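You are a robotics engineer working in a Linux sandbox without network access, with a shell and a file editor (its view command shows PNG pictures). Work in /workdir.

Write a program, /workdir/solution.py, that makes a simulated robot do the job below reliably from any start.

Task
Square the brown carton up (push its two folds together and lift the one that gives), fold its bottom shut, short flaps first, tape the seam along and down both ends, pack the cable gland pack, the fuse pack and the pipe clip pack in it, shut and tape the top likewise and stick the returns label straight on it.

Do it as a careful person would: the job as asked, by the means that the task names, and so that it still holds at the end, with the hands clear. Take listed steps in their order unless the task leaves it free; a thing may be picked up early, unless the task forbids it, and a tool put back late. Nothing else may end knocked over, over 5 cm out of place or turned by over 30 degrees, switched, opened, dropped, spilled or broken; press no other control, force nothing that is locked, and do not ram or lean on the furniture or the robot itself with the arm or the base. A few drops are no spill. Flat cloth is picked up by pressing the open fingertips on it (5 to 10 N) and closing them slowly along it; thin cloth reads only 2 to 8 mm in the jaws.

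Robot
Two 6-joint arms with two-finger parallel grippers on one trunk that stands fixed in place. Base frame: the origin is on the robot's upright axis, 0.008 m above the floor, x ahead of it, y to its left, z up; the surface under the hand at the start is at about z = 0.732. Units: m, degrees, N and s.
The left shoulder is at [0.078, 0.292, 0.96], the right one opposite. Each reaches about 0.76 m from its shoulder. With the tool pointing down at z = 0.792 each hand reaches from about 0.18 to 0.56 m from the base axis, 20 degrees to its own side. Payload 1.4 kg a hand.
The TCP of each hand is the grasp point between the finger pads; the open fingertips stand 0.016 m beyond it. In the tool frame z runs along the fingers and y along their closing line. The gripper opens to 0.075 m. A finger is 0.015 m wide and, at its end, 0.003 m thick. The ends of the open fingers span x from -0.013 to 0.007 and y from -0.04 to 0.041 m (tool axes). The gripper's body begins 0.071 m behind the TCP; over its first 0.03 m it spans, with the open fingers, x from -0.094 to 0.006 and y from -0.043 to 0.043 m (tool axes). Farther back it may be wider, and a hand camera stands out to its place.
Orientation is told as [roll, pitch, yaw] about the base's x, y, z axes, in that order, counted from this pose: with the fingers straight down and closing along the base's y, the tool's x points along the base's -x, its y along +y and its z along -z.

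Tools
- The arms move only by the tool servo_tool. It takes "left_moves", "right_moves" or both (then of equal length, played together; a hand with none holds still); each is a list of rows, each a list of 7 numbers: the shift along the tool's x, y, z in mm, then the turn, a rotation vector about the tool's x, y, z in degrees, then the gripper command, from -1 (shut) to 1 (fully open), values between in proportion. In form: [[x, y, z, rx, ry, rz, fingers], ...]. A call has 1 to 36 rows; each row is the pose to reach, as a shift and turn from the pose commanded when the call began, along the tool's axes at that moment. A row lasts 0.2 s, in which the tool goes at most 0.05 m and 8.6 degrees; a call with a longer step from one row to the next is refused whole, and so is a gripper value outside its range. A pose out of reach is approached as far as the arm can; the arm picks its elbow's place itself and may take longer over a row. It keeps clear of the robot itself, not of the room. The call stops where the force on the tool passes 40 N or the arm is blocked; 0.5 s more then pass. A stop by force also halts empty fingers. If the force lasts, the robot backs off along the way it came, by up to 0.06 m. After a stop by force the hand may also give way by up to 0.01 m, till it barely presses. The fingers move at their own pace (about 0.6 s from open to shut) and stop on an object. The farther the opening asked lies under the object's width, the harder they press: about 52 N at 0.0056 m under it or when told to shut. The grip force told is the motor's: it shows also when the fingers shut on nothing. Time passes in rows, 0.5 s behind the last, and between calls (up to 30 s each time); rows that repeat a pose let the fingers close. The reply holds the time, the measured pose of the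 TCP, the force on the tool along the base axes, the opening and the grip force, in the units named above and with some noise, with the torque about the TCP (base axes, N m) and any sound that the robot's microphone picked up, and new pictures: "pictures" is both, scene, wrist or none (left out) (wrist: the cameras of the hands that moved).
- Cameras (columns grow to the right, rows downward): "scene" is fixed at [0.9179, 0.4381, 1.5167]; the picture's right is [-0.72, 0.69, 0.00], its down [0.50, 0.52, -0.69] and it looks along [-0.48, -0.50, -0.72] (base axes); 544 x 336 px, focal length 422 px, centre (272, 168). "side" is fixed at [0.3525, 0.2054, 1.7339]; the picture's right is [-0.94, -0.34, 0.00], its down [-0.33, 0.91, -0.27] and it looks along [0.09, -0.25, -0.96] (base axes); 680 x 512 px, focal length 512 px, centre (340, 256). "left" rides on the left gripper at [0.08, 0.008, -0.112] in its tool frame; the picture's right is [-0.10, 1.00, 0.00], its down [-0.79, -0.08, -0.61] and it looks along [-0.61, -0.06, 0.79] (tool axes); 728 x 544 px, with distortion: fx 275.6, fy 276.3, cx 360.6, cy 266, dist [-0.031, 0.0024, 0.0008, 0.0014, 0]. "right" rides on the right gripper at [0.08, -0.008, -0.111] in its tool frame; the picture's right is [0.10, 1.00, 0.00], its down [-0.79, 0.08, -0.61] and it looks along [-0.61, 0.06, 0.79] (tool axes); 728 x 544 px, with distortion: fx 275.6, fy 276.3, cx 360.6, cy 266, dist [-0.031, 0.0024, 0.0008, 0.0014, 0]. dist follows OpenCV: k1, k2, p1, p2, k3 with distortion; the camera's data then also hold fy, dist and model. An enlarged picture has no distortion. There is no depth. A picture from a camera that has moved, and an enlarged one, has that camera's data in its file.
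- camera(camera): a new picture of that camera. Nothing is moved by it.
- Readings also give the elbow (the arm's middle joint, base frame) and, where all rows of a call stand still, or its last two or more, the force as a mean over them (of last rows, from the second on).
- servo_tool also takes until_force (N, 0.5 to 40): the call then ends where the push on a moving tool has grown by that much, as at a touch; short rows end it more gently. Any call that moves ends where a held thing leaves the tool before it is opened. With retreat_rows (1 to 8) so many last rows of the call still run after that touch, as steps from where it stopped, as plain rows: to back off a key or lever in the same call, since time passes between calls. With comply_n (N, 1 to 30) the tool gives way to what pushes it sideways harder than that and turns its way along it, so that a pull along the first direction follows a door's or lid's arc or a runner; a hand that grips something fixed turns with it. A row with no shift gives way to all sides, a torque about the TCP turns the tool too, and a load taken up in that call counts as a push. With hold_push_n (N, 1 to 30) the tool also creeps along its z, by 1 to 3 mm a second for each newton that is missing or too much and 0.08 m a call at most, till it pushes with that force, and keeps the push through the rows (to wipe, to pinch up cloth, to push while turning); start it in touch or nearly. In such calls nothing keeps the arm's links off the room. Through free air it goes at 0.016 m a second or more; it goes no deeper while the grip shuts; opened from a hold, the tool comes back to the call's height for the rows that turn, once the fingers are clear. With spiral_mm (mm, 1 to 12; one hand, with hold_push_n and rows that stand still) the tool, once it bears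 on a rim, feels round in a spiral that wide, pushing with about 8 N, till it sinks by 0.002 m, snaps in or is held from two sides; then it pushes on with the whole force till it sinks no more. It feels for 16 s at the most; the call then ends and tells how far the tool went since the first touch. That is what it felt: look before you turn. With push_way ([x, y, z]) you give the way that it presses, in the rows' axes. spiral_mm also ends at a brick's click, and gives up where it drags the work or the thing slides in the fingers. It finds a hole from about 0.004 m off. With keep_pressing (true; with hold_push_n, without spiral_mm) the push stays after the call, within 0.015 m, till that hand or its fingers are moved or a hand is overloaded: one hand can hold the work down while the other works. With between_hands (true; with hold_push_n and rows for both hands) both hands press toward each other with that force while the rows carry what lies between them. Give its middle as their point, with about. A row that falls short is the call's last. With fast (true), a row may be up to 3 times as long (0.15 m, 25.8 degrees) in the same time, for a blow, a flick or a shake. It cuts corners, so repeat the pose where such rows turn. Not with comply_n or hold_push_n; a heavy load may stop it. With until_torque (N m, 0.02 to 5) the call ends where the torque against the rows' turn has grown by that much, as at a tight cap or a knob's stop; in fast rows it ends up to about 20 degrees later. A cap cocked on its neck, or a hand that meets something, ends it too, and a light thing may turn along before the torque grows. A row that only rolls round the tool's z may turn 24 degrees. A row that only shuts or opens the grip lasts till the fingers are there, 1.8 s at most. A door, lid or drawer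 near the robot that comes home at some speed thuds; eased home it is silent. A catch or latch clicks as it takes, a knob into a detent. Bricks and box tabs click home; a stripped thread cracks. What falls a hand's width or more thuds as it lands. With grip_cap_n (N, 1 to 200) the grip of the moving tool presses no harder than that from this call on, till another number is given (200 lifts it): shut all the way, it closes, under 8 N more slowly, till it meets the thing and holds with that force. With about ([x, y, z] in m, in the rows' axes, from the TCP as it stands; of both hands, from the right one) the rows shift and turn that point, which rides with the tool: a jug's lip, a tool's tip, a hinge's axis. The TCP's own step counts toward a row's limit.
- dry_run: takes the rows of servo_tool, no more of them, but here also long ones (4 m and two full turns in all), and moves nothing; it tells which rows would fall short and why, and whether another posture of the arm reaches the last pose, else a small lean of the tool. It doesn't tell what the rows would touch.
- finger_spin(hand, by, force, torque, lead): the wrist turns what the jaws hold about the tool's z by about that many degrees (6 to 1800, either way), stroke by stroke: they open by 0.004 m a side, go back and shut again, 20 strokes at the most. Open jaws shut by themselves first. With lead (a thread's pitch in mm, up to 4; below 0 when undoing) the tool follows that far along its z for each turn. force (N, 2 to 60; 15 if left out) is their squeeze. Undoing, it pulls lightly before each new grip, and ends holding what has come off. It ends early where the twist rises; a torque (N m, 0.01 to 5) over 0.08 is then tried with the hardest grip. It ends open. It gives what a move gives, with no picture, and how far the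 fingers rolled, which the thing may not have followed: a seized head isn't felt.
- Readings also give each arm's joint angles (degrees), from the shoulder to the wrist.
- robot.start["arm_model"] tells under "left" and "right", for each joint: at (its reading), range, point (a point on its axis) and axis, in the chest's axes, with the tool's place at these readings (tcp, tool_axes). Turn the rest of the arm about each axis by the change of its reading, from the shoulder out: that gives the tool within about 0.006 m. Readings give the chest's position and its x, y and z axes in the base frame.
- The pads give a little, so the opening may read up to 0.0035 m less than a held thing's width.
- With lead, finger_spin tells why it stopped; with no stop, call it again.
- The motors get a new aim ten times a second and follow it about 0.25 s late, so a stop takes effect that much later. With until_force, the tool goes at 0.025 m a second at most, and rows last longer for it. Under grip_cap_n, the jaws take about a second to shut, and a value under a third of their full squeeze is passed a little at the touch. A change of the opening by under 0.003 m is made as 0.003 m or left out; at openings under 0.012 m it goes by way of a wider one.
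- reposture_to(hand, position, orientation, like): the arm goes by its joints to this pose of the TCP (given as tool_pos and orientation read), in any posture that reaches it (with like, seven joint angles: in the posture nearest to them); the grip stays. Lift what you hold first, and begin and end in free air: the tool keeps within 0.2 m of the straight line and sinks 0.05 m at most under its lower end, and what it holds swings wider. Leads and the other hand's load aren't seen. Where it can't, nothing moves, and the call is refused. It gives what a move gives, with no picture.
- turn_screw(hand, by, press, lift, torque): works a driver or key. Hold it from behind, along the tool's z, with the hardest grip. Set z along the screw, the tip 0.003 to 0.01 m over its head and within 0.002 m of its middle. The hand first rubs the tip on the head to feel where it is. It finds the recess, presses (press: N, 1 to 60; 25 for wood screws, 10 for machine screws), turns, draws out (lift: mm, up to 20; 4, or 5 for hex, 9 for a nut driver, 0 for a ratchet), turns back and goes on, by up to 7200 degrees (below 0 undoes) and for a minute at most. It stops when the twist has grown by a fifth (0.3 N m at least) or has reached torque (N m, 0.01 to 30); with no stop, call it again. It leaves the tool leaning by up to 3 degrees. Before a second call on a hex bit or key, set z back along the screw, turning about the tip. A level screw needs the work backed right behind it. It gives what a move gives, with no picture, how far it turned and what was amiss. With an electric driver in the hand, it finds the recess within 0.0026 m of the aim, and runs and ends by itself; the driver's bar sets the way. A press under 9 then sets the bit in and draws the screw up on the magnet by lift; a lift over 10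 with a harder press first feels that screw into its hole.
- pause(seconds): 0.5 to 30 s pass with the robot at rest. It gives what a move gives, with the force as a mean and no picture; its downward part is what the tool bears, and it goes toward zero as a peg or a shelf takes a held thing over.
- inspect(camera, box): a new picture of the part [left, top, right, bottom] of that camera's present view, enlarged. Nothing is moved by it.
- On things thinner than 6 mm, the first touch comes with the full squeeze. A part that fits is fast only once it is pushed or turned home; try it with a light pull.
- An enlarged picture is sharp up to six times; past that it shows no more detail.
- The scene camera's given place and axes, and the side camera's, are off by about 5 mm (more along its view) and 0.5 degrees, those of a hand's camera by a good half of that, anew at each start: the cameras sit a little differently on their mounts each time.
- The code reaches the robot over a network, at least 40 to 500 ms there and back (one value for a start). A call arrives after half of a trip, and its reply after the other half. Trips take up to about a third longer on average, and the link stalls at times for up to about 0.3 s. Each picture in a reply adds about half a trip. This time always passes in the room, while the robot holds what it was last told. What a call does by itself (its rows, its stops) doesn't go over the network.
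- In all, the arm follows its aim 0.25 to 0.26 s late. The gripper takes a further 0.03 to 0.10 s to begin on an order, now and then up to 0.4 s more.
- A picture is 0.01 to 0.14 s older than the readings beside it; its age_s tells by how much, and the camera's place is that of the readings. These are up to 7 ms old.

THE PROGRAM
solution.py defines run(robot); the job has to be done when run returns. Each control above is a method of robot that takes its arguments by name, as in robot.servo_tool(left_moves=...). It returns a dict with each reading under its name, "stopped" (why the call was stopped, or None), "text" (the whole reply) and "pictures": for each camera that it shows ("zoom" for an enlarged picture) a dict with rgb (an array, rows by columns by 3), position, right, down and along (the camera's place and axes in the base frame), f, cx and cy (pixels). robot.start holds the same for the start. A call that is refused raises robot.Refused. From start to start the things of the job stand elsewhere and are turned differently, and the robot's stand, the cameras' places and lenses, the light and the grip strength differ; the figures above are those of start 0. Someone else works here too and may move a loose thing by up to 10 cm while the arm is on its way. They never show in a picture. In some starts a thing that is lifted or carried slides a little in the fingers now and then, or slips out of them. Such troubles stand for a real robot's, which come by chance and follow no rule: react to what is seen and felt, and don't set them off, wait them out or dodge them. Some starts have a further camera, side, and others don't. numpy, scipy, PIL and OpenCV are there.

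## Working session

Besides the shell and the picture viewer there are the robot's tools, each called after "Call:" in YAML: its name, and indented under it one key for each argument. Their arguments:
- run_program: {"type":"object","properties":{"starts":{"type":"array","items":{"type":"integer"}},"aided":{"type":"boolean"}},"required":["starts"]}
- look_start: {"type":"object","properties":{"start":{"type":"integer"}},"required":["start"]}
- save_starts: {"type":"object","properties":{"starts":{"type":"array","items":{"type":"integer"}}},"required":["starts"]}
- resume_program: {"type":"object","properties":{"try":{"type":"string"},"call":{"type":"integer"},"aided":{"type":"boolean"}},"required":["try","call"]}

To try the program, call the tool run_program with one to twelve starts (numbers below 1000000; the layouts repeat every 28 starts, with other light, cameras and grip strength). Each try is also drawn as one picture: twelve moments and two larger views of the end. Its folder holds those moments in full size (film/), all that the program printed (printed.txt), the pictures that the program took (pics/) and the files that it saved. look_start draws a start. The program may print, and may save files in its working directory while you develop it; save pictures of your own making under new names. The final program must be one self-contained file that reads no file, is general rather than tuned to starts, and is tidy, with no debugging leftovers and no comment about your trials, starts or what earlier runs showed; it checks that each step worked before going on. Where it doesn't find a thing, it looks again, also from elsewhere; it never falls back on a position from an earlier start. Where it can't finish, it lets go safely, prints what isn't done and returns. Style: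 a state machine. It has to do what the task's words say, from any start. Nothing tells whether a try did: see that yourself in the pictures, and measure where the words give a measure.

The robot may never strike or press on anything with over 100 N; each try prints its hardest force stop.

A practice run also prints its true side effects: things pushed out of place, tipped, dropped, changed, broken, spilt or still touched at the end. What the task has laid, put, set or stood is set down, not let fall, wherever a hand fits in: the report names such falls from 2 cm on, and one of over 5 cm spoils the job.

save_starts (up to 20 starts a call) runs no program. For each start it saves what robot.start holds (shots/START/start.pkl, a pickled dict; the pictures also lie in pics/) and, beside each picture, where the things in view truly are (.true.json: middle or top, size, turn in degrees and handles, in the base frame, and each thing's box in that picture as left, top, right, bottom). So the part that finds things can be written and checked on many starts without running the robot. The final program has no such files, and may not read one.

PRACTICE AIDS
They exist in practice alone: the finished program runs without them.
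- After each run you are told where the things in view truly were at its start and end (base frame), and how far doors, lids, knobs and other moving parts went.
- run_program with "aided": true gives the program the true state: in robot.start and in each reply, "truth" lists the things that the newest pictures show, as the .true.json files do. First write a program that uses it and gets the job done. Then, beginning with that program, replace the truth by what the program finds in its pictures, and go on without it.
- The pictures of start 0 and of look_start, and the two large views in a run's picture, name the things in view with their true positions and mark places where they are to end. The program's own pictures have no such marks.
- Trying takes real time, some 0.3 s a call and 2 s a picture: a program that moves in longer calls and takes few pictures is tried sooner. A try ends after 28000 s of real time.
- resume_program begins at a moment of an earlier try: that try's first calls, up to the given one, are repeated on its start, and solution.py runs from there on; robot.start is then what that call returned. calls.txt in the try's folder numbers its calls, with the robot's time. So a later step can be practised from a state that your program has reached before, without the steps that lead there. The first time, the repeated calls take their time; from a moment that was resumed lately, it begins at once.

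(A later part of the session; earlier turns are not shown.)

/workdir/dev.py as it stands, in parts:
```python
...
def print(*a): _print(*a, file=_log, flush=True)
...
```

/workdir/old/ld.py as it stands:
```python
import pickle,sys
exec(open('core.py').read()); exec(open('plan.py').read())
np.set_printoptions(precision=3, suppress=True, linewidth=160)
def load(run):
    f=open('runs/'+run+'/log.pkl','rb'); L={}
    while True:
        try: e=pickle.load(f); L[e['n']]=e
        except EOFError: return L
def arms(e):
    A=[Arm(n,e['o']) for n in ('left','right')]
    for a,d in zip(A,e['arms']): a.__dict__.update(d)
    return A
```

```bash
cd /workdir && sed -n 1,215p job0.py
```

```text
# ---------------------------------------------------------------- the job

LENS, AXIS, GAZE = np.array([0.08, 0, -0.112]), unit([-0.61, 0, 0.79]), unit([-0.36, 0, 0.93])
REST = np.array([0, -8, 98, 76, 90, 0.0])


class Looking:
    """Finding things, and the first two states of the job."""

    def __init__(self, robot):
        self.body = Body(robot)
        self.left, self.right = self.body.arms
        self.eyes = Eyes(self.body)
        self.room, self.done, self.setbacks = Room(), set(), Counter()
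        self.torn = self.cramped = False
        self.carton = self.work = self.home = self.park = None

    def lookouts(self, arm, point, distances, obstacles, steep=0.55, most=400):
        """Poses from which an arm's camera looks down at a point."""
        R = ATTITUDES[(ATTITUDES @ GAZE)[:, 2] < -steep]
        poses = np.concatenate([at(point, R, LENS + d * GAZE) for d in distances])
        poses = poses[ik(arm.sign, poses[:, 0])[0][:, 1] > -20]
        far = np.abs(ik(arm.sign, poses[:, 0])[0] - arm.q).mean(1)
        other = self.body.other(arm)
        return Options(arm, poses, [obstacles + [Balls(other.balls(other.q))]], arm.gap, far / most * 10, most, touch=False)

    def rest(self, arm, obstacles, swing=0, gap=0):
        self.body.travel(arm, fk(arm.sign, REST + [swing, 0, 0, 0, 0, 0])[0], obstacles, gap)

    def withdraw(self, arm):
        """An arm stops pressing, draws back and goes to rest."""
        self.body.go(arm, [arm.goal, way_out(arm)], speed=0.06)
        self.rest(arm, self.obstacles())

    def survey(self):
        """Finds the flat carton and the leaflet roughly."""
        room, eyes = self.room, self.eyes
        air = [Block(pose((0.5, 0, room.z)), (2, 3, 0.24))]
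        for swing in (10, -25):
            for arm in self.body.arms[::-1]:
                self.rest(arm, air, swing)
            views = {camera: eyes.view(camera) for camera in eyes.tones}
            for view in views.values():
                view.balance()
            found = [thing.candidates(list(views.values()), room.z, thing.region) for thing in (room.flat, room.leaflet)]
            if all(some and some[0][0] > 0.2 for some in found):
                room.flat.T, room.leaflet.T = (place(some[0][1], room.z) for some in found)
                eyes.tones = {camera: view.balance(app(room.flat.T, CARD_PATCH)) for camera, view in views.items()}
                return self.measure
        raise Setback('the carton is not to be seen')

    def measure(self):
        """Calibrates arms and cameras on the flat carton and finds everything else in the same pictures."""
        room, body, eyes = self.room, self.body, self.eyes
        middle = room.flat.T[:3, 3]
        air = [Block(pose((0.5, 0, room.z)), (2, 3, 0.19)),
               Block(room.leaflet.T @ SLANT, (0.48, 0.14, 0.36), (0, 0.04, 0.17))]
        shots = [Shot(camera, pose(), eyes.view(camera)) for camera in eyes.fixed]
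        for arm in body.arms:
            options = self.lookouts(arm, middle, (0.28, 0.34, 0.41), air, most=4000)
            poses = options.poses[options.cost < options.cost.min() + 0.9, 0]
            q, chosen = ik(arm.sign, poses)[0], [0]
            while len(chosen) < 9:
                chosen.append(cdist(q / q.std(0), q[chosen] / q.std(0)).min(1).argmax())
            while chosen:
                with suppress(Setback):
                    body.travel(arm, poses[chosen.pop(np.abs(q[chosen] - arm.q).max(1).argmin())], air, 0)
                    shots.append(Shot(arm.name, arm.told, eyes.view(arm.name)))
            for swing in (15, -20):
                self.rest(arm, air, swing)
                shots.append(Shot(arm.name, arm.told, eyes.view(arm.name)))
        errors, mounts, x = calibrate(shots, room.flat.pieces, [*middle[:2], heading(room.flat.T[:, 0]), room.z])
        for arm in body.arms:
            arm.calibrate(*errors[arm.name])
        eyes.mounts = mounts
        views, room.z = [shot.view for shot in shots], x[3]

        def slots(T):
            points = np.array([[(x, y, 0.012) for x in np.linspace(-0.039, -0.031, 9)] for y in (-0.11, -0.08, 0.08, 0.11)])
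            readings = [view.read('light', app(T, points)) for view in views]
            return np.mean(np.concatenate([np.ptp(light, axis=1)[seen.all(1)] for light, seen in readings]))

        room.flat.T = max((place(x + [0, 0, turn, 0], room.z) for turn in (0, 180)), key=slots)
        eyes.balance_close_ups(app(room.flat.T, CARD_PATCH))
        room.find_edge(views)
        room.leaflet.find(views, room.z, 0.2)
        for thing in [room.gun, room.label] + room.packs:
            if not thing.find(views, room.z, 0.4):
                self.seek(thing, air)
        return self.arrange

    def seek(self, thing, obstacles):
        """Looks from ever new places: where a thing was last, then all over its part of the table."""
        arm, views = self.right if thing is self.room.gun else self.left, []
        points = [] if thing.T is None else [app(thing.T, thing.middle)] * 2
        points += [app(self.room.edge, (x, arm.sign * y, 0)) for x, y in ((0.22, 0.35), (0.15, 0.4), (0.35, 0.3), (0.25, 0.55), (0.2, 0.1))]
        for point in points:
            with suppress(Setback):
                options = self.lookouts(arm, point, (0.3, 0.38, 0.47), obstacles, 0.7)
                lenses = options.poses[:, 0, :3] @ [*LENS, 1]
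                known = sum(3 * np.exp(-np.linalg.norm(lenses - view.T[:3, 3], axis=1) / 0.1) for view in views)
                self.body.travel(arm, options.poses[(options.cost + known).argmin(), 0], obstacles, 0)
                views += self.unscreened([self.eyes.view(arm.name)], point)
                if thing.find(views if thing.fallen else views[-3:], self.room.z):
                    return
        raise thing.trouble('is not to be seen')

    def glances(self, point, radius):
        """Views of a place from the fixed cameras and from the hands that face it and press on nothing."""
        views = self.eyes.close_ups(point, radius)
        for arm in self.body.arms:
            if unit(point - app(arm.T, LENS)) @ arm.T[:3, :3] @ AXIS > cos(55) and not arm.force.any():
                views.append(self.eyes.view(arm.name))
        return views

    def unscreened(self, views, point):
        """Hides the carton in those views in which it stands before a point."""
        for view in views:
            if self.carton and apart(view.T, self.carton.B)[0] < apart(view.T, pose(point))[0]:
                view.hidden |= view.mask(self.carton.pieces())
        return views

    def sight(self, thing):
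        """Looks where a thing is now. Returns whether it is where it was before."""
        was, middle = thing.T, app(thing.T, thing.middle)
        if not thing.find(self.unscreened(self.glances(middle, 0.13 + thing.size.max() / 2), middle), self.room.z):
            self.seek(thing, self.obstacles())
        distance, angle = apart(was, thing.T)
        return distance < 0.015 and angle < 10

    def aim_at(self, arm, thing):
        """Where a thing is for the hand that is about to take it, which its own camera tells best. None if it has been moved."""
        if thing.fallen:
            return thing.T
        share, T = thing.refine([self.eyes.view(arm.name)], thing.T[2, 3], spot_of(thing.T), 0.01)
        if share > 0.65 and np.less(apart(T, thing.T), [0.018, 10]).all():
            return T
        return thing.T if self.sight(thing) else None

    def obstacles(self, *without):
        return self.room.around(*without) + (self.carton.blocks() if self.carton else [self.room.flat.block()])

    def glimpse(self, loose=()):
        """Looks at the carton from where the cameras are. Returns whether it was made out."""
        views, best = self.glances(self.carton.B[:3, 3], 0.27), 0
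        for carton in [self.carton] + [self.carton.at(B) for B in self.carton.others]:
            share = carton.find(views, loose)
            score = share and share + carton.agreement(views)
            if score > best + 0.04:
                best, self.carton = score, carton
        if best:
            self.carton.others, self.carton.sprung = [], False
        return best > 0

    def locate(self, loose=()):
        """Finds where the opened carton is, how square, and how its loose flaps stand."""
        for arm in [None] + [arm for arm in self.body.arms if not arm.force.any() and not arm.weight]:
            if arm:
                self.look_at(arm, self.carton.B[:3, 3], (0.3, 0.36, 0.43))
            if self.glimpse(loose):
                return self.carton.B
        raise Setback('the carton is not as it should be')

    def fetch(self, arm, thing, planner):
        """Lifts a thing as the planner says, and returns where that has it go. If it slides in the fingers it is taken anew,
        and once also if it cannot be seen there."""
        body, load, unseen = self.body, thing.load, 0
        for _ in range(7):
            taken, held, spot = planner()
            body.travel(arm, backed(thing.T @ taken), self.obstacles(), load.gap)
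            seen = self.aim_at(arm, thing)
            if seen is None:
                continue
            T = seen @ taken
            body.travel(arm, backed(T, 0.05), self.obstacles(), load.gap)
            body.settle(arm)
            body.go(arm, T, speed=0.06)
            if np.linalg.norm(arm.error()) < 0.012:
                if not self.ease(arm):
                    body.settle(arm, tries=1)
                if abs(body.grip(arm, 0, load.force) - load.width) < 0.003 + 0.1 * load.width + 0.006 * thing.fallen:
                    thing.held = held
                    body.go(thing.burden(arm, held), shifted(T, 0.018 * Z), speed=0.08)
                    slid = self.feel(arm, thing)
                    unseen += slid is None
                    if unseen > 1 if slid is None else slid < load.slack:
                        return spot
                    if thing.held is not None:
                        body.go(arm, shifted(arm.goal, (thing.T - arm.T @ inv(thing.held))[2, 3] * Z), speed=0.05)
            self.release(arm, thing)
            self.sight(thing)
        raise thing.trouble('cannot be taken')

    def put(self, arm, thing, spot):
        """Carries what an arm holds to a spot, sets it down and lets go of it."""
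        body = self.body
        body.travel(arm, shifted(spot @ thing.held, 0.025 * Z), self.obstacles())
        self.check_hold(arm, thing)
        body.go(arm, shifted(spot @ thing.held, 0.012 * Z), speed=0.1)
        body.settle(arm)
        body.go(arm, shifted(spot @ thing.held, -0.001 * Z), speed=0.04)
        thing.T = spot
        self.release(arm, thing)
        self.sight(thing)

    def bring(self, ways):
        """Takes the arms to their waypoints through free air, the left one first."""
        obstacles = self.obstacles()
        if self.left in ways and self.left.clearance(ik(1, ways[self.left].T)[0], [Balls(self.right.balls(self.right.q))]) < 0.05:
            self.rest(self.right, obstacles, 10)
        for arm, way in ways.items():
            self.body.travel(arm, way.T, obstacles, way.gap)
```

```bash
cd /workdir && grep -n "def plan_carry" -B3 -A32 step1.py; grep -n "def plan_slide" -A22 step1.py; grep -n "def moving_holds" -B22 -A60 step3.py; sed -n 1,40p job3.py
```

```text
25-    return Holds(taken, held, np.array([(tilt / 50) ** 2 + (roll / 400 / pack.size[2]) ** 2 for _, tilt, roll in ways]))
26-
27-
28:def plan_carry(arm, thing, holds, spots, around, cost=0.0):
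29-    """How to take a thing and where of the spots to put it: the tool in its frame, taking and holding, and the spot."""
30-    gap = thing.load.gap
31-    taking = rate_holds(arm, thing.T @ holds.taken, around, gap, holds.cost)
32-    good = np.flatnonzero(taking < taking.min() + 2.5)
33-    putting = rate_holds(arm, (spots[:, None] @ holds.held[good]).reshape(-1, 4, 4), around, gap,
34-                         np.add.outer(cost + np.zeros(len(spots)), taking[good]).ravel())
35-    spot, k = divmod(putting.argmin(), len(good))
36-    return holds.taken[good[k]], holds.held[good[k]], spots[spot]
37-
38-
39-def plan_aside(arm, packer, room, pack, work, claimed, around):
40-    """A plan for an arm to put a pack clear of the claimed space, where it is easy to take for packing."""
41-    spots = places(np.arange(0.2, 0.74, 0.02), np.arange(-0.06, 0.66 if arm is packer else 0.1, 0.02), range(-75, 76, 15), room.z)
42-    outline = grid((-0.05, -0.04), (0.05, 0.04), 0.02, 0.01).reshape(-1, 3)
43-    free = np.minimum(spacing(spots, outline, around[1:] + claimed), room.inset(spots[:, :3, 3]) - 0.05)
44-    good = free > 0.008
45-    holds, later = pack_holds(pack, (-40, -50, -60), rolls=[0]), room.around(pack) + [Block(work, (0.23, 0.16, 0.36))] * (arm is packer)
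46-    cost = rate_holds(packer, (spots[good][:, None] @ holds.held[:3]).reshape(-1, 4, 4), later, OPEN,
47-                      np.add.outer(2 * np.exp(-free[good] / 0.02), [0, 0.4, 2]).ravel()).reshape(-1, 3).min(1)
48-    best = np.argsort(cost)[:min(120, np.isfinite(cost).sum())]
49-    spots = np.concatenate([spots[good][best] @ pose(R=rot(Z, turn)) for turn in (0, 180)])
50-    return plan_carry(arm, pack, pack_holds(pack), spots, around, np.tile(cost[best], 2))
51-
52-
53-# ---------------------------------------------------------------- squaring the carton and standing it up
54-
55-LYING = pose((-0.02, 0, 0.079), rot(X, 90))
56-# Steps of opening the carton: the angle at its corners, the push between its folds, and the push of each hand downward.
57-OPENING = [((18,), 20, (5, 0)), ((26,), 16, (4, 0)), ((34,), 13, (4, 0)), ((45,), 9, (4, 0)), ((57,), 6, (4, 0)), ((70,), 5, (3, 0))]
58-
59-
60-def at_folds(corner, roll=0.0, foot=0.035, off=0.0, slants=(0, 0), gap=0.011):
161:def plan_slide(arms, path, choices, obstacles):
162-    """Each arm has a choice of points to press on, the best one first."""
163-    R, off = gripping(-Z, 71, True)
164-    options = [Options(arm, np.concatenate([at([app(T, point) for T in path] + [app(path[0], point + 0.03 * Z)], R) for point in points]),
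165-                       [obstacles] * (len(path) + 1), 0, np.add.outer(range(len(points)), 2 * off).ravel())
166-               for arm, points in zip(arms, choices)]
167-    return [plan._replace(poses=plan.poses[:-1]) for plan in (together(*options) if len(arms) == 2 else [options[0].best()])]
168-
169-
170-def plan_lift(arms, carton, there, pivot, high, around):
171-    """Two fingertips on the end walls are an axle. It turns the carton just off the table, then goes up and comes down,
172-    forward all the way so that a hanging edge does not dig in. Returns the axle's path and the arms' plans."""
173-    first, last = (pose(app(T, pivot), rot(Z, heading(T[:, 0]))) for T in (carton.B, there))
174-    low, (start, crest) = first[2, 3] + 0.003, (last @ pose(-run * (high - last[2, 3]) * Y) for run in (1.2, 0.5))
175-    path = [first] * 2 + [shifted(T, (z - T[2, 3]) * Z) for T, z in ((first, low), (start, low), (crest, high))] + [last] * 2
176-    swing = [blend(inv(first) @ carton.B @ pose(pivot), inv(last) @ there @ pose(pivot), t) @ inv(pose(pivot)) for t in np.linspace(0, 1, 5)]
177-    scenes = [around + [block for B in swing[:1 if k < 4 else 5] for block in carton.at(T @ B).blocks()] for k, T in enumerate(path)]
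178-    options = []
179-    for arm, contact in zip(arms, (TIP, TIP + 0.008 * X)):
180-        R, off = gripping(arm.sign * (first + last)[:3, 0], 68)
181-        poses = at([app(T, -arm.sign * (0.115 + gap) * X) for T, gap in zip(path, (0.025, 0, 0, 0, 0, 0, 0.025))], R, contact)
182-        free = arm.leeway(arm.pressing(poses[:, 1:-1], arm.sign * carton.squeeze() * first[:3, 0])).min(1)
183-        x, y, z = (arm.sign * last[:3, 0] @ R).T
1-
2-
3-# ---------------------------------------------------------------- the tape gun
4-
5-ON_WALL, ON_TOP = 0.1255, 0.064                             # the roller's axis in the carton's frame
6-LEG, SEAM = (0.006, 0.023, 0.041), np.linspace(0.104, -0.101, 12)     # where it presses the tape on
7-RUBS = ((0, 0.002, 4.5), (0, 0.003, 5.5), (3, 0.002, 5.5), (-6, 0.002, 5.5), (9, 0, 7), (-12, 0, 7), (6, 0.005, 8))
8-
9-
10-def gun_hold(tilt, facing, back=0.0):
11-    return pose([-0.085 - back, -0.02, 0.02 + back / 10], aim(sin(tilt) * X - cos(tilt) * Z, y=-facing * Y))
12-
13-
14-WORKING_HOLD = gun_hold(20, 1)
15-
16-
17:def moving_holds(up=1):
18-    """Ways to take the gun by its handle as it lies hub up or down. Taken with the jaws askew, it rights itself between them."""
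19-    grips = ([(tilt, -1, 0) for tilt in range(10, 61, 10)] + [(0, -1, 0.015), (50, -1, 0.04), (60, -1, 0.04)] * int(up > 0)
20-             + [(tilt, 1, 0) for tilt in range(-30, 61, 10)])
21-    ways = [(*grip, roll) for grip in grips for roll in (-28, -16, -8, 0, 8, 16, 28)]
22-    held = np.array([shifted(gun_hold(*grip), max(0, 0.025 * sin(abs(roll)) - 0.005) * Z) for *grip, roll in ways])
23-    cost = [((tilt - 15) / 40) ** 2 + (roll / 10) ** 2 + 45 * back + 1.5 * (facing + 1) for tilt, facing, back, roll in ways]
24-    posture = pose() if up > 0 else shifted(turned(pose(), WORKING_HOLD[:3, 3], X, 180), [-0.035, 0, 0.007])
25-    return Holds(posture @ [turned(T, T[:3, 3], X, way[-1]) for T, way in zip(held, ways)], posture @ held, np.array(cost))
26-
27-
28-def gun_at(B, x, z, pitch):
29-    """The gun with its roller at a place in the plane of the seam and its handle leading to the left."""
30-    return B @ at(x * X + z * Z, aim(-Y, x=cos(45 - pitch) * X - sin(45 - pitch) * Z), ROLLER)[0]
31-
32-
33-def gun_spots(room, work, step, yaws):
34-    """Places beside the carton where the gun could lie, and a cost for how tight they are."""
35-    spots = places(np.arange(0.26, 0.62, step), np.arange(-0.68, -0.3, step), yaws, room.z)
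36-    around = room.around(room.gun) + [Block(work, (0.3, 0.2, 0.5))]
37-    outline = np.vstack([disc(0.055, (0, 0.009, 0.02)), ROLLER, HANDLE])
38-    inset = np.array([room.inset(app(T, [(0, 0, 0), ROLLER, (-0.1, -0.02, 0)])).min() for T in spots])
39-    cost = (np.exp((0.03 - spacing(spots, outline, around[1:])) / 0.02) + np.exp((0.03 - inset) / 0.015)
40-            + np.exp((-0.55 - app(inv(room.edge), spots[:, :3, 3])[:, 1]) / 0.02))
41-    return spots, cost, around
42-
43-
44-def plan_park(arm, room, work):
45-    """A plan to lay the gun beside the carton, turned so that the arm can take it in the working hold."""
46-    spots, cost, around = gun_spots(room, work, 0.02, range(10, 91, 10))
47-    cost = rate_holds(arm, spots @ WORKING_HOLD, around, GUN.gap, cost + np.exp((20 - arm.leeway(spots @ WORKING_HOLD)) / 8))
48-    best = np.argsort(cost)[:150]
49-    return plan_carry(arm, room.gun, moving_holds(), spots[best], around, cost[best])
50-
51-
52-def gun_balls(arm, gun, B, stations):
53-    """The balls of the arm with the gun at some stations of its run, and those of the arm alone."""
54-    poses = np.array([gun_at(B, *station) @ WORKING_HOLD for station in stations])
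55-    balls = gun.burden(copy(arm), WORKING_HOLD).balls(ik(arm.sign, poses)[0], GUN.width)
56-    first, bare = 2 * len(FINGER_BALLS) + len(HAND_BALLS), balls.copy()
57-    bare[:, first:first + len(GUN.balls)] = bare[:, :1]
58-    return np.reshape([balls, bare], (2, -1, 4))
59-
60-
61-def plan_steady(arms, gun, B, around, wary):
62-    """A left fingertip holds the carton down while the roller presses on its left end. The nearer to the middle, the
63-    less the carton turns, but the robot also keeps the arms apart as they are commanded, for which `wary` adds to the
64-    margin. Returns the pose and the force."""
65-    R, off = gripping(-Z, 51)
66-    spots = np.array([(x, y, 0.0525) for x in (-0.09, -0.07, -0.05, -0.03) for y in (0.03, 0.045, 0.06)])
67-    poses, cost = at(app(B, spots), R).reshape(-1, 4, 4), np.add.outer(2 * off, 25 * spots[:, 1] - 15 * spots[:, 0]).ravel()
68-    other = gun_balls(arms[1], gun, B, [(-0.133, 0.042, 5), (-ON_WALL, LEG[0], 5)])
69-    for force, margin in ((17, 0.018 + wary), (13, 0.014 + wary), (11, 0.004 + wary), (8, 0.004)):
70-        with suppress(Setback):
71-            options = Options(arms[0], np.stack([poses, arms[0].pressing(poses, -force * Z)], 1),
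72-                              [around + carton_blocks(B, SHUT), []], 0, cost, 1000)
73-            return options.best(other + [[[0, 0, 0, 0.004]], [[0, 0, 0, margin]]]).poses[0], force
74-    raise Setback('there is no room to hold the carton')
75-
76-
77-def plan_cut(arm, gun, B, around, other):


class Taping(Folding):
    """Taping the seam of whichever end is up."""

    def turn_gun(self):
        """The wrist cannot take the gun in the working hold as it lies, so it is first laid down turned."""
        gun = self.room.gun
        self.park = self.fetch(self.right, gun, lambda: plan_park(self.right, self.room, self.work))
        self.home = gun.T if self.home is None else self.home
        self.put(self.right, gun, self.park)
        return self.fold_short_flaps

    def take_gun(self):
        gun, holds = self.room.gun, Holds(WORKING_HOLD[None], WORKING_HOLD[None], 0)

        def planner():
            return plan_carry(self.right, gun, holds, gun.T[None], self.obstacles(gun))

        self.centre((1, 3))
        try:
            planner()
        except Setback:
            self.turn_gun()
        self.fetch(self.right, gun, planner)
        return self.cover

    def cover(self):
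        """The left hand shuts both long flaps and stays on them."""
        body, arm, gun, B = self.body, self.left, self.room.gun, self.locate((1, 3))
        R = plan_cover(arm, B, self.room.around(), gun_balls(self.right, gun, B, [(SEAM[2], ON_TOP, -35)])[:1]).poses[0, :3, :3]
        body.travel(arm, shifted(covering(B, R, 45).T, 0.05 * Z), self.obstacles(), OPEN)
        if self.moved():
            return self.cover
        body.go(arm, covering(B, R, 40), speed=0.08)
        body.settle(arm, tries=1)
        force = 0
        for angle in (52, 60, 68, 76, 84, 90):
            body.go(arm, covering(B, R, angle, force + 2.5), speed=0.06, rest=1)
            force = min(20, arm.resistance(-Z))
```

```bash
cd /workdir && python3 - <<'EOF'
import cv2,numpy as np
def row(p,ns):
    r=[]
    for n in ns:
        im=cv2.resize(cv2.imread(p+'%d_right.png'%n),(364,272)); cv2.putText(im,str(n),(3,18),0,.6,(0,255,0),2); r.append(im)
    return np.hstack(r)
p='runs/200_start547/pics/'; q='runs/200_start551/pics/'
cv2.imwrite('v/a.png',np.vstack([row(p,(359,371,381,397)),row(q,(353,379,407,630))]))
EOF
```

```text
(no output)
```

View /workdir/v/a.png

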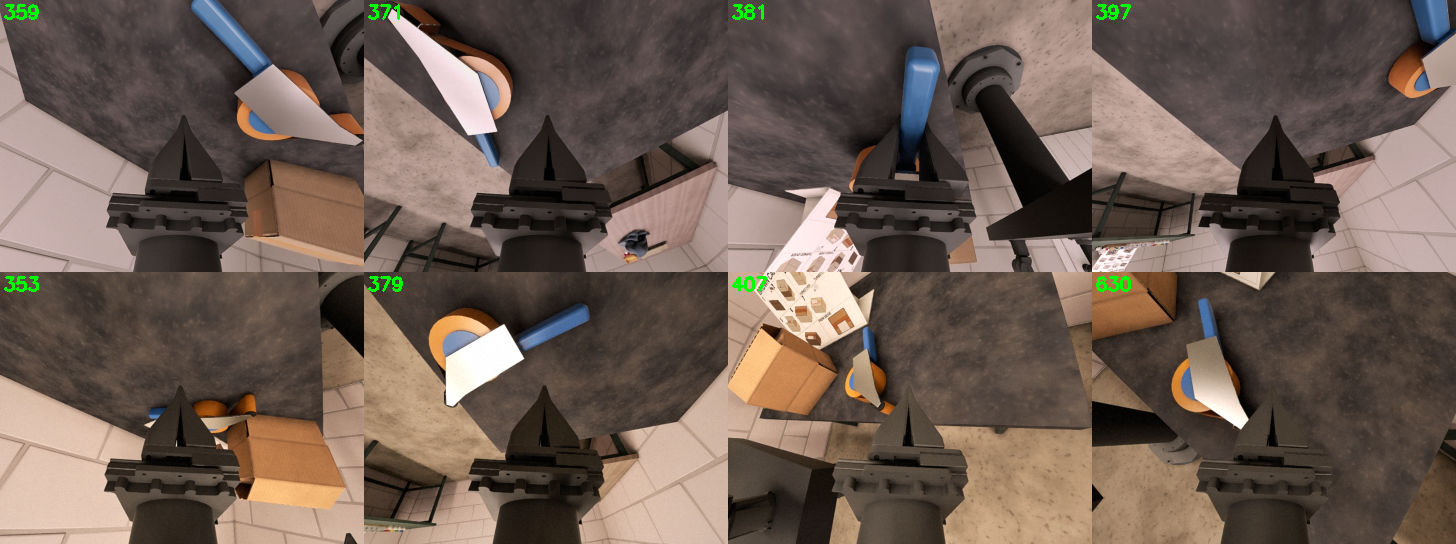

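```bash
cd /workdir && grep -n "def travel" -A48 plan.py core.py | cut -d- -f3- | head -120; grep -n "def route" -A50 plan.py | cut -d- -f2-; grep -n "def plan_roll" -A14 step3.py; python3 mk.py until=square
```

```text
core.py:461:    def travel(self, arm, T, obstacles, gap=None):
        """Takes an arm to T through free air."""
        poses = arm.route(T, obstacles, self.other(arm), max(arm.gap, gap or 0))
        if poses is None:
            raise Setback('no free way for the %s arm' % arm.name)
        if arm.adrift:
            self.anchor(arm)
        self.go(arm, [Way(P, gap=gap) for P in poses], by_joints=True)

    def settle(self, *arms, within=0.002, blocked=(), tries=3):
        """Corrects the arms until their contact points are where they are meant to be. Returns whether they are."""
        for left in range(tries, -1, -1):
            off = [arm for arm in arms if
                   np.linalg.norm(arm.error() - sum((d * (d @ arm.error()) for d in blocked), np.zeros(3))) > within]
            if not off or not left:
                return not off
            for arm in off:
                arm.correct(blocked)
            self.move(**{arm.name: Way(arm.goal, arm.force) for arm in off})

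    def grip(self, arm, gap, cap=200):
        self.go(arm, Way(arm.goal, arm.force, gap), rest=7, grip_cap_n=cap)
        return arm.gap

    def wait(self, seconds):
        self.take(self.robot.pause(seconds=seconds))

    def anchor(self, arm):
        """Rows count from an arm's last command. When a call has ended early that is in doubt, so it is given one outright."""
        T, arm.adrift = arm.limited(arm.told), True
        angles = Rotation.from_matrix(T[:3, :3] @ DOWN).as_euler('xyz', degrees=True)
        with suppress(self.robot.Refused):
            self.take(self.robot.reposture_to(hand=arm.name, position=T[:3, 3].tolist(), orientation=angles.tolist(), like=list(arm.joints)))
            arm.command, arm.adrift = T, False
91:def plan_roll(arm, room, work):
92-    """A plan to turn the gun from its hub onto its roll and roller, with room to be pushed over from there."""
93-    spots, cost, around = gun_spots(room, work, 0.04, range(-180, 180, 20))
94-    cost += np.exp(((spots @ WORKING_HOLD)[:, 0, 3] - 0.5) / 0.05) + 3 * ramp(np.abs(wrap(heading(spots[:, :, 0].T) + 20)), 60, 120)
95-    on_edge = shifted(turned(pose(), rot(Z, -51) @ (0.059 * Y), rot(Z, -51) @ X, -92), 0.004 * Z)
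96-    best = np.argsort(cost)[:900]
97-    return plan_carry(arm, room.gun, moving_holds(-1), spots[best] @ on_edge, around, cost[best])
```

Call:
run_program:
  starts: [547,551]
  aided: true

```text
start 547: the program ran to its end; ended at 116 s after 77 calls; force stops 0; side effects: none; picture: runs/201_start547/film.png
truly, at the start (base frame, m): brown carton middle [0.476, -0.08, 0.737], turned -91.0 degrees; cable gland pack middle [0.307, 0.097, 0.755], turned -174.0 degrees; brown carton inside top [0.432, -0.08, 0.814], turned -91.0 degrees; fuse pack middle [0.309, 0.205, 0.745], turned -107.0 degrees; pipe clip pack middle [0.458, 0.253, 0.754], turned -90.0 degrees; returns label middle [0.566, 0.209, 0.81], turned -63.0 degrees; brown carton left bottom flap middle [0.392, -0.044, 0.743], turned to 0.0 degrees (shut 90.0, open 0.0); brown carton front bottom flap middle [0.387, -0.079, 0.737], turned to 0.0 degrees (shut 90.0, open 0.0); brown carton back bottom flap middle [0.385, -0.229, 0.746], turned to 0.0 degrees (shut 90.0, open 0.0); brown carton left wall middle [0.477, -0.045, 0.743], turned to 2.0 degrees (shut 90.0, open 0.0); brown carton right bottom flap middle [0.389, -0.264, 0.739], turned to -0.0 degrees (shut 90.0, open 0.0); brown carton back wall middle [0.474, -0.23, 0.746], turned to 178.0 degrees (shut 90.0, open 0.0); label feeder middle [0.589, 0.221, 0.773], turned -63.0 degrees; brown carton right wall middle [0.473, -0.265, 0.739], turned to 2.0 degrees (shut 90.0, open 0.0); brown carton left top flap middle [0.562, -0.046, 0.743], turned to 0.0 degrees (shut 90.0, open 0.0); brown carton front top flap middle [0.565, -0.082, 0.737], turned to 0.0 degrees (shut 90.0, open 0.0)
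truly, at the end (base frame, m): cable gland pack middle [0.34, 0.378, 0.755], turned 135.0 degrees; brown carton inside top [0.432, -0.08, 0.814], turned -91.0 degrees; fuse pack middle [0.309, 0.205, 0.745], turned -107.0 degrees; pipe clip pack middle [0.458, 0.253, 0.754], turned -90.0 degrees; returns label middle [0.566, 0.209, 0.81], turned -63.0 degrees; label feeder middle [0.589, 0.221, 0.773], turned -63.0 degrees; brown carton right bottom flap middle [0.389, -0.264, 0.739], turned to -0.0 degrees (shut 90.0, open 0.0); brown carton back bottom flap middle [0.385, -0.229, 0.746], turned to 0.0 degrees (shut 90.0, open 0.0); brown carton right wall middle [0.473, -0.265, 0.739], turned to 2.0 degrees (shut 90.0, open 0.0); brown carton back wall middle [0.474, -0.23, 0.746], turned to 178.0 degrees (shut 90.0, open 0.0); brown carton right top flap middle [0.558, -0.266, 0.739], turned to -0.0 degrees (shut 90.0, open 0.0); blue tape gun middle [0.556, -0.534, 0.764], turned 38.0 degrees; brown carton back top flap middle [0.563, -0.231, 0.746], turned to 0.0 degrees (shut 90.0, open 0.0); brown carton left bottom flap middle [0.392, -0.044, 0.743], turned to 0.0 degrees (shut 90.0, open 0.0); brown carton front bottom flap middle [0.387, -0.079, 0.737], turned to 0.0 degrees (shut 90.0, open 0.0)
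truly, parts that move: brown carton left bottom flap turns from 90 (shut) to 0 (open) degrees: 0 at the start, 0 to 0 on the way, 0 at the end; brown carton front bottom flap turns from 90 (shut) to 0 (open) degrees: 0 at the start, 0 to 0 on the way, 0 at the end; brown carton back bottom flap turns from 90 (shut) to 0 (open) degrees: 0 at the start, 0 to 0 on the way, 0 at the end; brown carton left wall turns from 90 (shut) to 0 (open) degrees: 2 at the start, 2 to 2 on the way, 2 at the end; brown carton right bottom flap turns from 90 (shut) to 0 (open) degrees: -0 at the start, -0 to -0 on the way, -0 at the end; brown carton back wall turns from 90 (shut) to 0 (open) degrees: 178 at the start, 178 to 178 on the way, 178 at the end; brown carton right wall turns from 90 (shut) to 0 (open) degrees: 2 at the start, 2 to 2 on the way, 2 at the end; brown carton left top flap turns from 90 (shut) to 0 (open) degrees: 0 at the start, 0 to 0 on the way, 0 at the end

start 551: the program ran to its end; ended at 183 s after 102 calls; force stops 0; side effects: none; picture: runs/201_start551/film.png
truly, at the start (base frame, m): brown carton middle [0.483, -0.108, 0.735], turned -93.0 degrees; cable gland pack middle [0.333, 0.147, 0.753], turned -81.0 degrees; brown carton inside top [0.438, -0.106, 0.812], turned -93.0 degrees; fuse pack middle [0.45, 0.123, 0.743], turned -141.0 degrees; pipe clip pack middle [0.387, 0.307, 0.752], turned -129.0 degrees; returns label middle [0.557, 0.201, 0.809], turned -91.0 degrees; brown carton left bottom flap middle [0.399, -0.069, 0.742], turned to 0.0 degrees (shut 90.0, open 0.0); brown carton front bottom flap middle [0.394, -0.104, 0.735], turned to 0.0 degrees (shut 90.0, open 0.0); brown carton back bottom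 flap middle [0.387, -0.254, 0.744], turned to 0.0 degrees (shut 90.0, open 0.0); brown carton left wall middle [0.484, -0.073, 0.742], turned to 2.0 degrees (shut 90.0, open 0.0); brown carton right bottom flap middle [0.389, -0.289, 0.738], turned to -0.0 degrees (shut 90.0, open 0.0); brown carton back wall middle [0.476, -0.258, 0.744], turned to 178.0 degrees (shut 90.0, open 0.0); brown carton right wall middle [0.474, -0.293, 0.738], turned to 2.0 degrees (shut 90.0, open 0.0); brown carton left top flap middle [0.569, -0.077, 0.742], turned to 0.0 degrees (shut 90.0, open 0.0); brown carton front top flap middle [0.571, -0.112, 0.735], turned to 0.0 degrees (shut 90.0, open 0.0); brown carton back top flap middle [0.565, -0.262, 0.744], turned to 0.0 degrees (shut 90.0, open 0.0)
truly, at the end (base frame, m): brown carton middle [0.483, -0.108, 0.735], turned -93.0 degrees; cable gland pack middle [0.524, 0.415, 0.753], turned -30.0 degrees; brown carton inside top [0.438, -0.106, 0.812], turned -93.0 degrees; fuse pack middle [0.384, 0.457, 0.743], turned 150.0 degrees; pipe clip pack middle [0.387, 0.307, 0.752], turned -129.0 degrees; returns label middle [0.557, 0.201, 0.809], turned -91.0 degrees; brown carton right bottom flap middle [0.389, -0.289, 0.738], turned to -0.0 degrees (shut 90.0, open 0.0); brown carton back bottom flap middle [0.387, -0.254, 0.744], turned to 0.0 degrees (shut 90.0, open 0.0); label feeder middle [0.583, 0.2, 0.771], turned -91.0 degrees; brown carton right wall middle [0.474, -0.293, 0.738], turned to 2.0 degrees (shut 90.0, open 0.0); brown carton back wall middle [0.476, -0.258, 0.744], turned to 178.0 degrees (shut 90.0, open 0.0); brown carton right top flap middle [0.559, -0.297, 0.738], turned to -0.0 degrees (shut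 90.0, open 0.0); brown carton back top flap middle [0.565, -0.262, 0.744], turned to 0.0 degrees (shut 90.0, open 0.0); brown carton front bottom flap middle [0.394, -0.104, 0.735], turned to 0.0 degrees (shut 90.0, open 0.0); brown carton left bottom flap middle [0.399, -0.069, 0.742], turned to 0.0 degrees (shut 90.0, open 0.0)
truly, parts that move: brown carton left bottom flap turns from 90 (shut) to 0 (open) degrees: 0 at the start, 0 to 0 on the way, 0 at the end; brown carton front bottom flap turns from 90 (shut) to 0 (open) degrees: 0 at the start, 0 to 0 on the way, 0 at the end; brown carton back bottom flap turns from 90 (shut) to 0 (open) degrees: 0 at the start, 0 to 0 on the way, 0 at the end; brown carton left wall turns from 90 (shut) to 0 (open) degrees: 2 at the start, 2 to 2 on the way, 2 at the end; brown carton right bottom flap turns from 90 (shut) to 0 (open) degrees: -0 at the start, -0 to -0 on the way, -0 at the end; brown carton back wall turns from 90 (shut) to 0 (open) degrees: 178 at the start, 178 to 178 on the way, 178 at the end; brown carton right wall turns from 90 (shut) to 0 (open) degrees: 2 at the start, 2 to 2 on the way, 2 at the end; brown carton left top flap turns from 90 (shut) to 0 (open) degrees: 0 at the start, 0 to 0 on the way, 0 at the end
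```

```bash
cd /workdir && cat > solution.py <<'EOF'
def run(robot):
    s = robot.start
    print(s['stopped']); print([l for l in s['text'].split('\n') if 'right' in l or 'heard' in l][:9])
    for k in range(3):
        o = robot.camera(camera='scene')
        print(o.get('clock'), [(t['centre'], t['yaw'], t['tilt']) for t in o['truth'] if 'gun' in t['name']])
EOF
```

```text
(no output)
```

Call:
resume_program:
  try: "200_start547"
  call: 345
  aided: true

```text
start 547: the program ran to its end; ended at 461 s after 3 calls; force stops 0; side effects: none; picture: runs/202_start547/film.png
truly, at the start (base frame, m): brown carton middle [0.476, -0.08, 0.737], turned -91.0 degrees; cable gland pack middle [0.307, 0.097, 0.755], turned -174.0 degrees; brown carton inside top [0.432, -0.08, 0.814], turned -91.0 degrees; fuse pack middle [0.309, 0.205, 0.745], turned -107.0 degrees; pipe clip pack middle [0.458, 0.253, 0.754], turned -90.0 degrees; returns label middle [0.566, 0.209, 0.81], turned -63.0 degrees; brown carton left bottom flap middle [0.392, -0.044, 0.743], turned to 0.0 degrees (shut 90.0, open 0.0); brown carton front bottom flap middle [0.387, -0.079, 0.737], turned to 0.0 degrees (shut 90.0, open 0.0); brown carton back bottom flap middle [0.385, -0.229, 0.746], turned to 0.0 degrees (shut 90.0, open 0.0); brown carton left wall middle [0.477, -0.045, 0.743], turned to 2.0 degrees (shut 90.0, open 0.0); brown carton right bottom flap middle [0.389, -0.264, 0.739], turned to -0.0 degrees (shut 90.0, open 0.0); brown carton back wall middle [0.474, -0.23, 0.746], turned to 178.0 degrees (shut 90.0, open 0.0); label feeder middle [0.589, 0.221, 0.773], turned -63.0 degrees; brown carton right wall middle [0.473, -0.265, 0.739],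 turned to 2.0 degrees (shut 90.0, open 0.0); brown carton left top flap middle [0.562, -0.046, 0.743], turned to 0.0 degrees (shut 90.0, open 0.0); brown carton front top flap middle [0.565, -0.082, 0.737], turned to 0.0 degrees (shut 90.0, open 0.0)
truly, at the end (base frame, m): brown carton middle [0.377, -0.142, 0.862], turned -43.0 degrees; cable gland pack middle [0.363, 0.398, 0.755], turned 135.0 degrees; brown carton inside top [0.429, -0.085, 0.906], turned -43.0 degrees; fuse pack middle [0.309, 0.205, 0.745], turned -107.0 degrees; pipe clip pack middle [0.458, 0.253, 0.754], turned -90.0 degrees; returns label middle [0.566, 0.209, 0.81], turned -63.0 degrees; brown carton right wall middle [0.513, -0.164, 0.862], turned to 87.5 degrees (shut 90.0, open 0.0); blue tape gun middle [0.829, -0.473, 0.762], turned -45.0 degrees; brown carton left wall middle [0.349, -0.011, 0.862], turned to 87.5 degrees (shut 90.0, open 0.0); brown carton left bottom flap middle [0.376, -0.039, 0.908], turned to 90.0 degrees (shut 90.0, open 0.0); brown carton right bottom flap middle [0.486, -0.137, 0.908], turned to 90.0 degrees (shut 90.0, open 0.0); brown carton right top flap middle [0.513, -0.164, 0.777], turned to 0.0 degrees (shut 90.0, open 0.0); label feeder middle [0.589, 0.221, 0.773], turned -63.0 degrees; brown carton left top flap middle [0.349, -0.011, 0.777], turned to -0.0 degrees (shut 90.0, open 0.0); brown carton front bottom flap middle [0.403, -0.114, 0.912], turned to 90.3 degrees (shut 90.0, open 0.0); brown carton back bottom flap middle [0.46, -0.061, 0.912], turned to 90.3 degrees (shut 90.0, open 0.0)
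truly, parts that move: brown carton left bottom flap turns from 90 (shut) to 0 (open) degrees: 0 at the start, 0 to 113.2 on the way, 90 at the end; brown carton front bottom flap turns from 90 (shut) to 0 (open) degrees: 0 at the start, -1.7 to 90.3 on the way, 90.3 at the end; brown carton back bottom flap turns from 90 (shut) to 0 (open) degrees: 0 at the start, -8.4 to 90.3 on the way, 90.3 at the end; brown carton left wall turns from 90 (shut) to 0 (open) degrees: 2 at the start, 2 to 135 on the way, 87.5 at the end; brown carton right bottom flap turns from 90 (shut) to 0 (open) degrees: -0 at the start, -0 to 115.9 on the way, 90 at the end; brown carton back wall turns from 90 (shut) to 0 (open) degrees: 178 at the start, 45 to 178 on the way, 92.5 at the end; brown carton right wall turns from 90 (shut) to 0 (open) degrees: 2 at the start, 2 to 135 on the way, 87.5 at the end; brown carton left top flap turns from 90 (shut) to 0 (open) degrees: 0 at the start, 0 to 0 on the way, -0 at the end
stopped in row 24 (right hand): the held thing left the tool; the commanded pose is now the measured one
['right_tool_pos: [0.5454, -0.5005, 0.9743]', 'right_orientation: [78.5, 13.3, -60.5]', 'right_ft_force: [0.2, 0.2, 0.3]', 'right_torque: [0.01, 0.01, 0.03]', 'right_finger_gap: 0.0', 'right_grasp_force: 36.6', 'right_joint angles: [-41.4, 44.1, 0.0, 85.7, -4.9, 19.8, 70.2]', 'right_elbow: [0.2131, -0.4349, 1.15]', "right joints allow a turn about the tool's z of: [40.0, -190.0]"]
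None [([0.829, -0.473, 0.763], -45.0, 176)]
None [([0.829, -0.473, 0.762], -45.0, 176)]
None [([0.829, -0.473, 0.762], -45.0, 176)]
```

```bash
cd /workdir && cp old/final_199.py solution.py
```

```text
(no output)
```

```bash
cd /workdir && grep -n "def route" -A42 core.py | cut -d- -f2-; grep -n "    def go" -A62 core.py | cut -d- -f2-; cat ld.py | head -30
```

```text
281:    def route(self, T, obstacles, other, gap, margin=0.025):
        """Poses that lead the arm to T past the obstacles and the other arm when joined in joint space, or None.
        The robot itself judges its arms as they are commanded."""
        obstacles, judged = obstacles + [Balls(other.balls(other.q))], TRUNK + [Balls(other.balls(ik(other.sign, other.command)[0]))]

        def clearance(q):
            return np.minimum(self.clearance(q, obstacles, gap), self.clearance(q - self.offset, judged, gap))

        ends = np.array([ik(self.sign, self.goal)[0], ik(self.sign, T)[0]])
        room = np.minimum(clearance(ends) - 0.003, margin)

        def free(a, b):
            q = np.linspace(a, b, int(np.abs(b - a).max() / 2.5) + 2)
            need = np.minimum((room + 0.0006 * np.abs(q[:, None] - ends).max(-1)).min(1), margin)
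            return (clearance(q) >= need).all()

        if free(*ends):
            return [T]
        rng = np.random.default_rng(0)
        trees, weight = ([[ends[0]]], [[ends[1]]]), np.array([1, 1, 0.8, 0.5, 0.4, 0.2])
        for i in range(1500):
            spread = (8 + i / 15) / np.sqrt(weight)
            q = np.clip(rng.normal(ends[0] + rng.random() * (ends[1] - ends[0]), spread), JOINT_LOW + 8, JOINT_HIGH - 8)
            if q[2] < 25 or np.abs(ik(self.sign, fk(self.sign, q)[0])[0] - q).max() > 1 or not free(q, q):
                continue
            joined = []
            for tree in trees:
                near = sorted(tree, key=lambda path: np.linalg.norm((path[-1] - q) * weight))[:3]
                path = next((path for path in near if free(path[-1], q)), None)
                if path is not None:
                    tree.append(path + [q])
                    joined.append(path)
            if len(joined) == 2:
                path, at, poses = joined[0] + [q] + joined[1][::-1], 0, []
                while at < len(path) - 1:
                    at = next(k for k in range(len(path) - 1, at, -1) if k == at + 1 or free(path[at], path[k]))
                    poses.append(fk(self.sign, path[at])[0])
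                return poses
        return None

    def levers(self, q, point):
        """Motion of a point of the tool per radian of each joint."""
        T, points, axes = fk(self.sign, q)
455:    def go(self, arm, way, **options):
        self.move(**{arm.name: way}, **options)

    def other(self, arm):
        return self.right if arm is self.left else self.left

    def travel(self, arm, T, obstacles, gap=None):
        """Takes an arm to T through free air."""
        poses = arm.route(T, obstacles, self.other(arm), max(arm.gap, gap or 0))
        if poses is None:
            raise Setback('no free way for the %s arm' % arm.name)
        if arm.adrift:
            self.anchor(arm)
        self.go(arm, [Way(P, gap=gap) for P in poses], by_joints=True)

    def settle(self, *arms, within=0.002, blocked=(), tries=3):
        """Corrects the arms until their contact points are where they are meant to be. Returns whether they are."""
        for left in range(tries, -1, -1):
            off = [arm for arm in arms if
                   np.linalg.norm(arm.error() - sum((d * (d @ arm.error()) for d in blocked), np.zeros(3))) > within]
            if not off or not left:
                return not off
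            for arm in off:
                arm.correct(blocked)
            self.move(**{arm.name: Way(arm.goal, arm.force) for arm in off})

    def grip(self, arm, gap, cap=200):
        self.go(arm, Way(arm.goal, arm.force, gap), rest=7, grip_cap_n=cap)
        return arm.gap

    def wait(self, seconds):
        self.take(self.robot.pause(seconds=seconds))

    def anchor(self, arm):
        """Rows count from an arm's last command. When a call has ended early that is in doubt, so it is given one outright."""
        T, arm.adrift = arm.limited(arm.told), True
        angles = Rotation.from_matrix(T[:3, :3] @ DOWN).as_euler('xyz', degrees=True)
        with suppress(self.robot.Refused):
            self.take(self.robot.reposture_to(hand=arm.name, position=T[:3, 3].tolist(), orientation=angles.tolist(), like=list(arm.joints)))
            arm.command, arm.adrift = T, False
import mk,sys,glob
exec(compile(mk.source()+open('dev.py').read(),'solution.py','exec')); print=_print
def load(run,kind): return [(n,loads(b)) for k,n,b in mk.records(run) if k==kind]
def state(run,name,k=0): return [e for n,e in load(run,'state') if e['state']==name][k]
def draw(v,*shapes,w=None):
    im=(v.rgb*(1-0.4*v.hidden[...,None]*[0,1,0])).clip(0,255).astype('u1')[...,::-1].copy()
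    for pieces,c in zip(shapes,[(0,255,0),(0,0,255),(255,0,255)]*9):
        for p in v.project(v.outline(pieces,0.006)[0]): cv2.circle(im,(int(p[0]+.5),int(p[1]+.5)),1,c,-1)
    return im
def sheet(ims,cols,w):
    h=w*3//4; o=[]
    for i in ims:
        k=min(w/i.shape[1],h/i.shape[0]); i=cv2.resize(i,None,fx=k,fy=k,interpolation=cv2.INTER_AREA)[:h,:w]; c=np.zeros((h,w,3),'u1'); c[:i.shape[0],:i.shape[1]]=i; o.append(c)
    o+=[o[0]*0]*(-len(o)%cols); cv2.imwrite('v/m.png',np.vstack([np.hstack(o[i:i+cols]) for i in range(0,len(o),cols)]))
def true_pose(name,T):
    t=T[{'carton':'brown carton','tape gun':'blue tape gun'}.get(name,name)]; R=rot(Z,t['yaw'])
    p=np.array(t['centre'])+R@{'carton':[.075,0,0],'tape gun':[.038,.003,0],'leaflet':[0,-.0965,0]}.get(name,[0,0,0]); p[2]=T['fuse pack']['foot_top_z'][0]
    return pose(p,R)
def exact(T):
    ref={'':(0,0),' left wall':(-.035,0),' back wall':(.15,0),' right wall':(.185,0)}
    for e,s in (('top',1),('bottom',-1)): ref.update({' front %s flap'%e:(0,s*.088),' back %s flap'%e:(.15,s*.088),' left %s flap'%e:(-.035,s*.0845),' right %s flap'%e:(.185,s*.0845)})
    a=np.array([(*v,0) for k,v in ref.items() if 'brown carton'+k in T])-[.075,0,0]; b=np.array([T['brown carton'+k]['centre'] for k in ref if 'brown carton'+k in T])
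    r=least_squares(lambda x:(app(place(x,0),a)-b)[:,:2].ravel(),[*b.mean(0)[:2],T['brown carton']['yaw']]); return np.r_[r.x,T['brown carton']['centre'][2]-.002]
def fits(run,*ns,w=400,cols=4):
    V={n:e['view'] for n,e in [(n,loads(b)) for k,n,b in mk.records(run) if k=='view' and any(m-5<=n<=m for m in ns)]}
    sheet([draw(V[k],e['pieces']) for n,e in load(run,'fit') if n in ns for k in e['views']],cols,w)
def arms_at(run,m): return [loads(b)['arms'] for k,n,b in mk.records(run) if k in('move','view') and n==m][0]
def pics(run,*ns): return [loads(b)['view'].rgb.clip(0,255).astype('u1')[...,::-1] for k,n,b in mk.records(run.replace('_','_start')) if k=='view' and n in ns]
def vw(run,n): return [loads(b) for k,m,b in mk.records(run.replace('_','_start')) if k=='view' and m==n][0]
```

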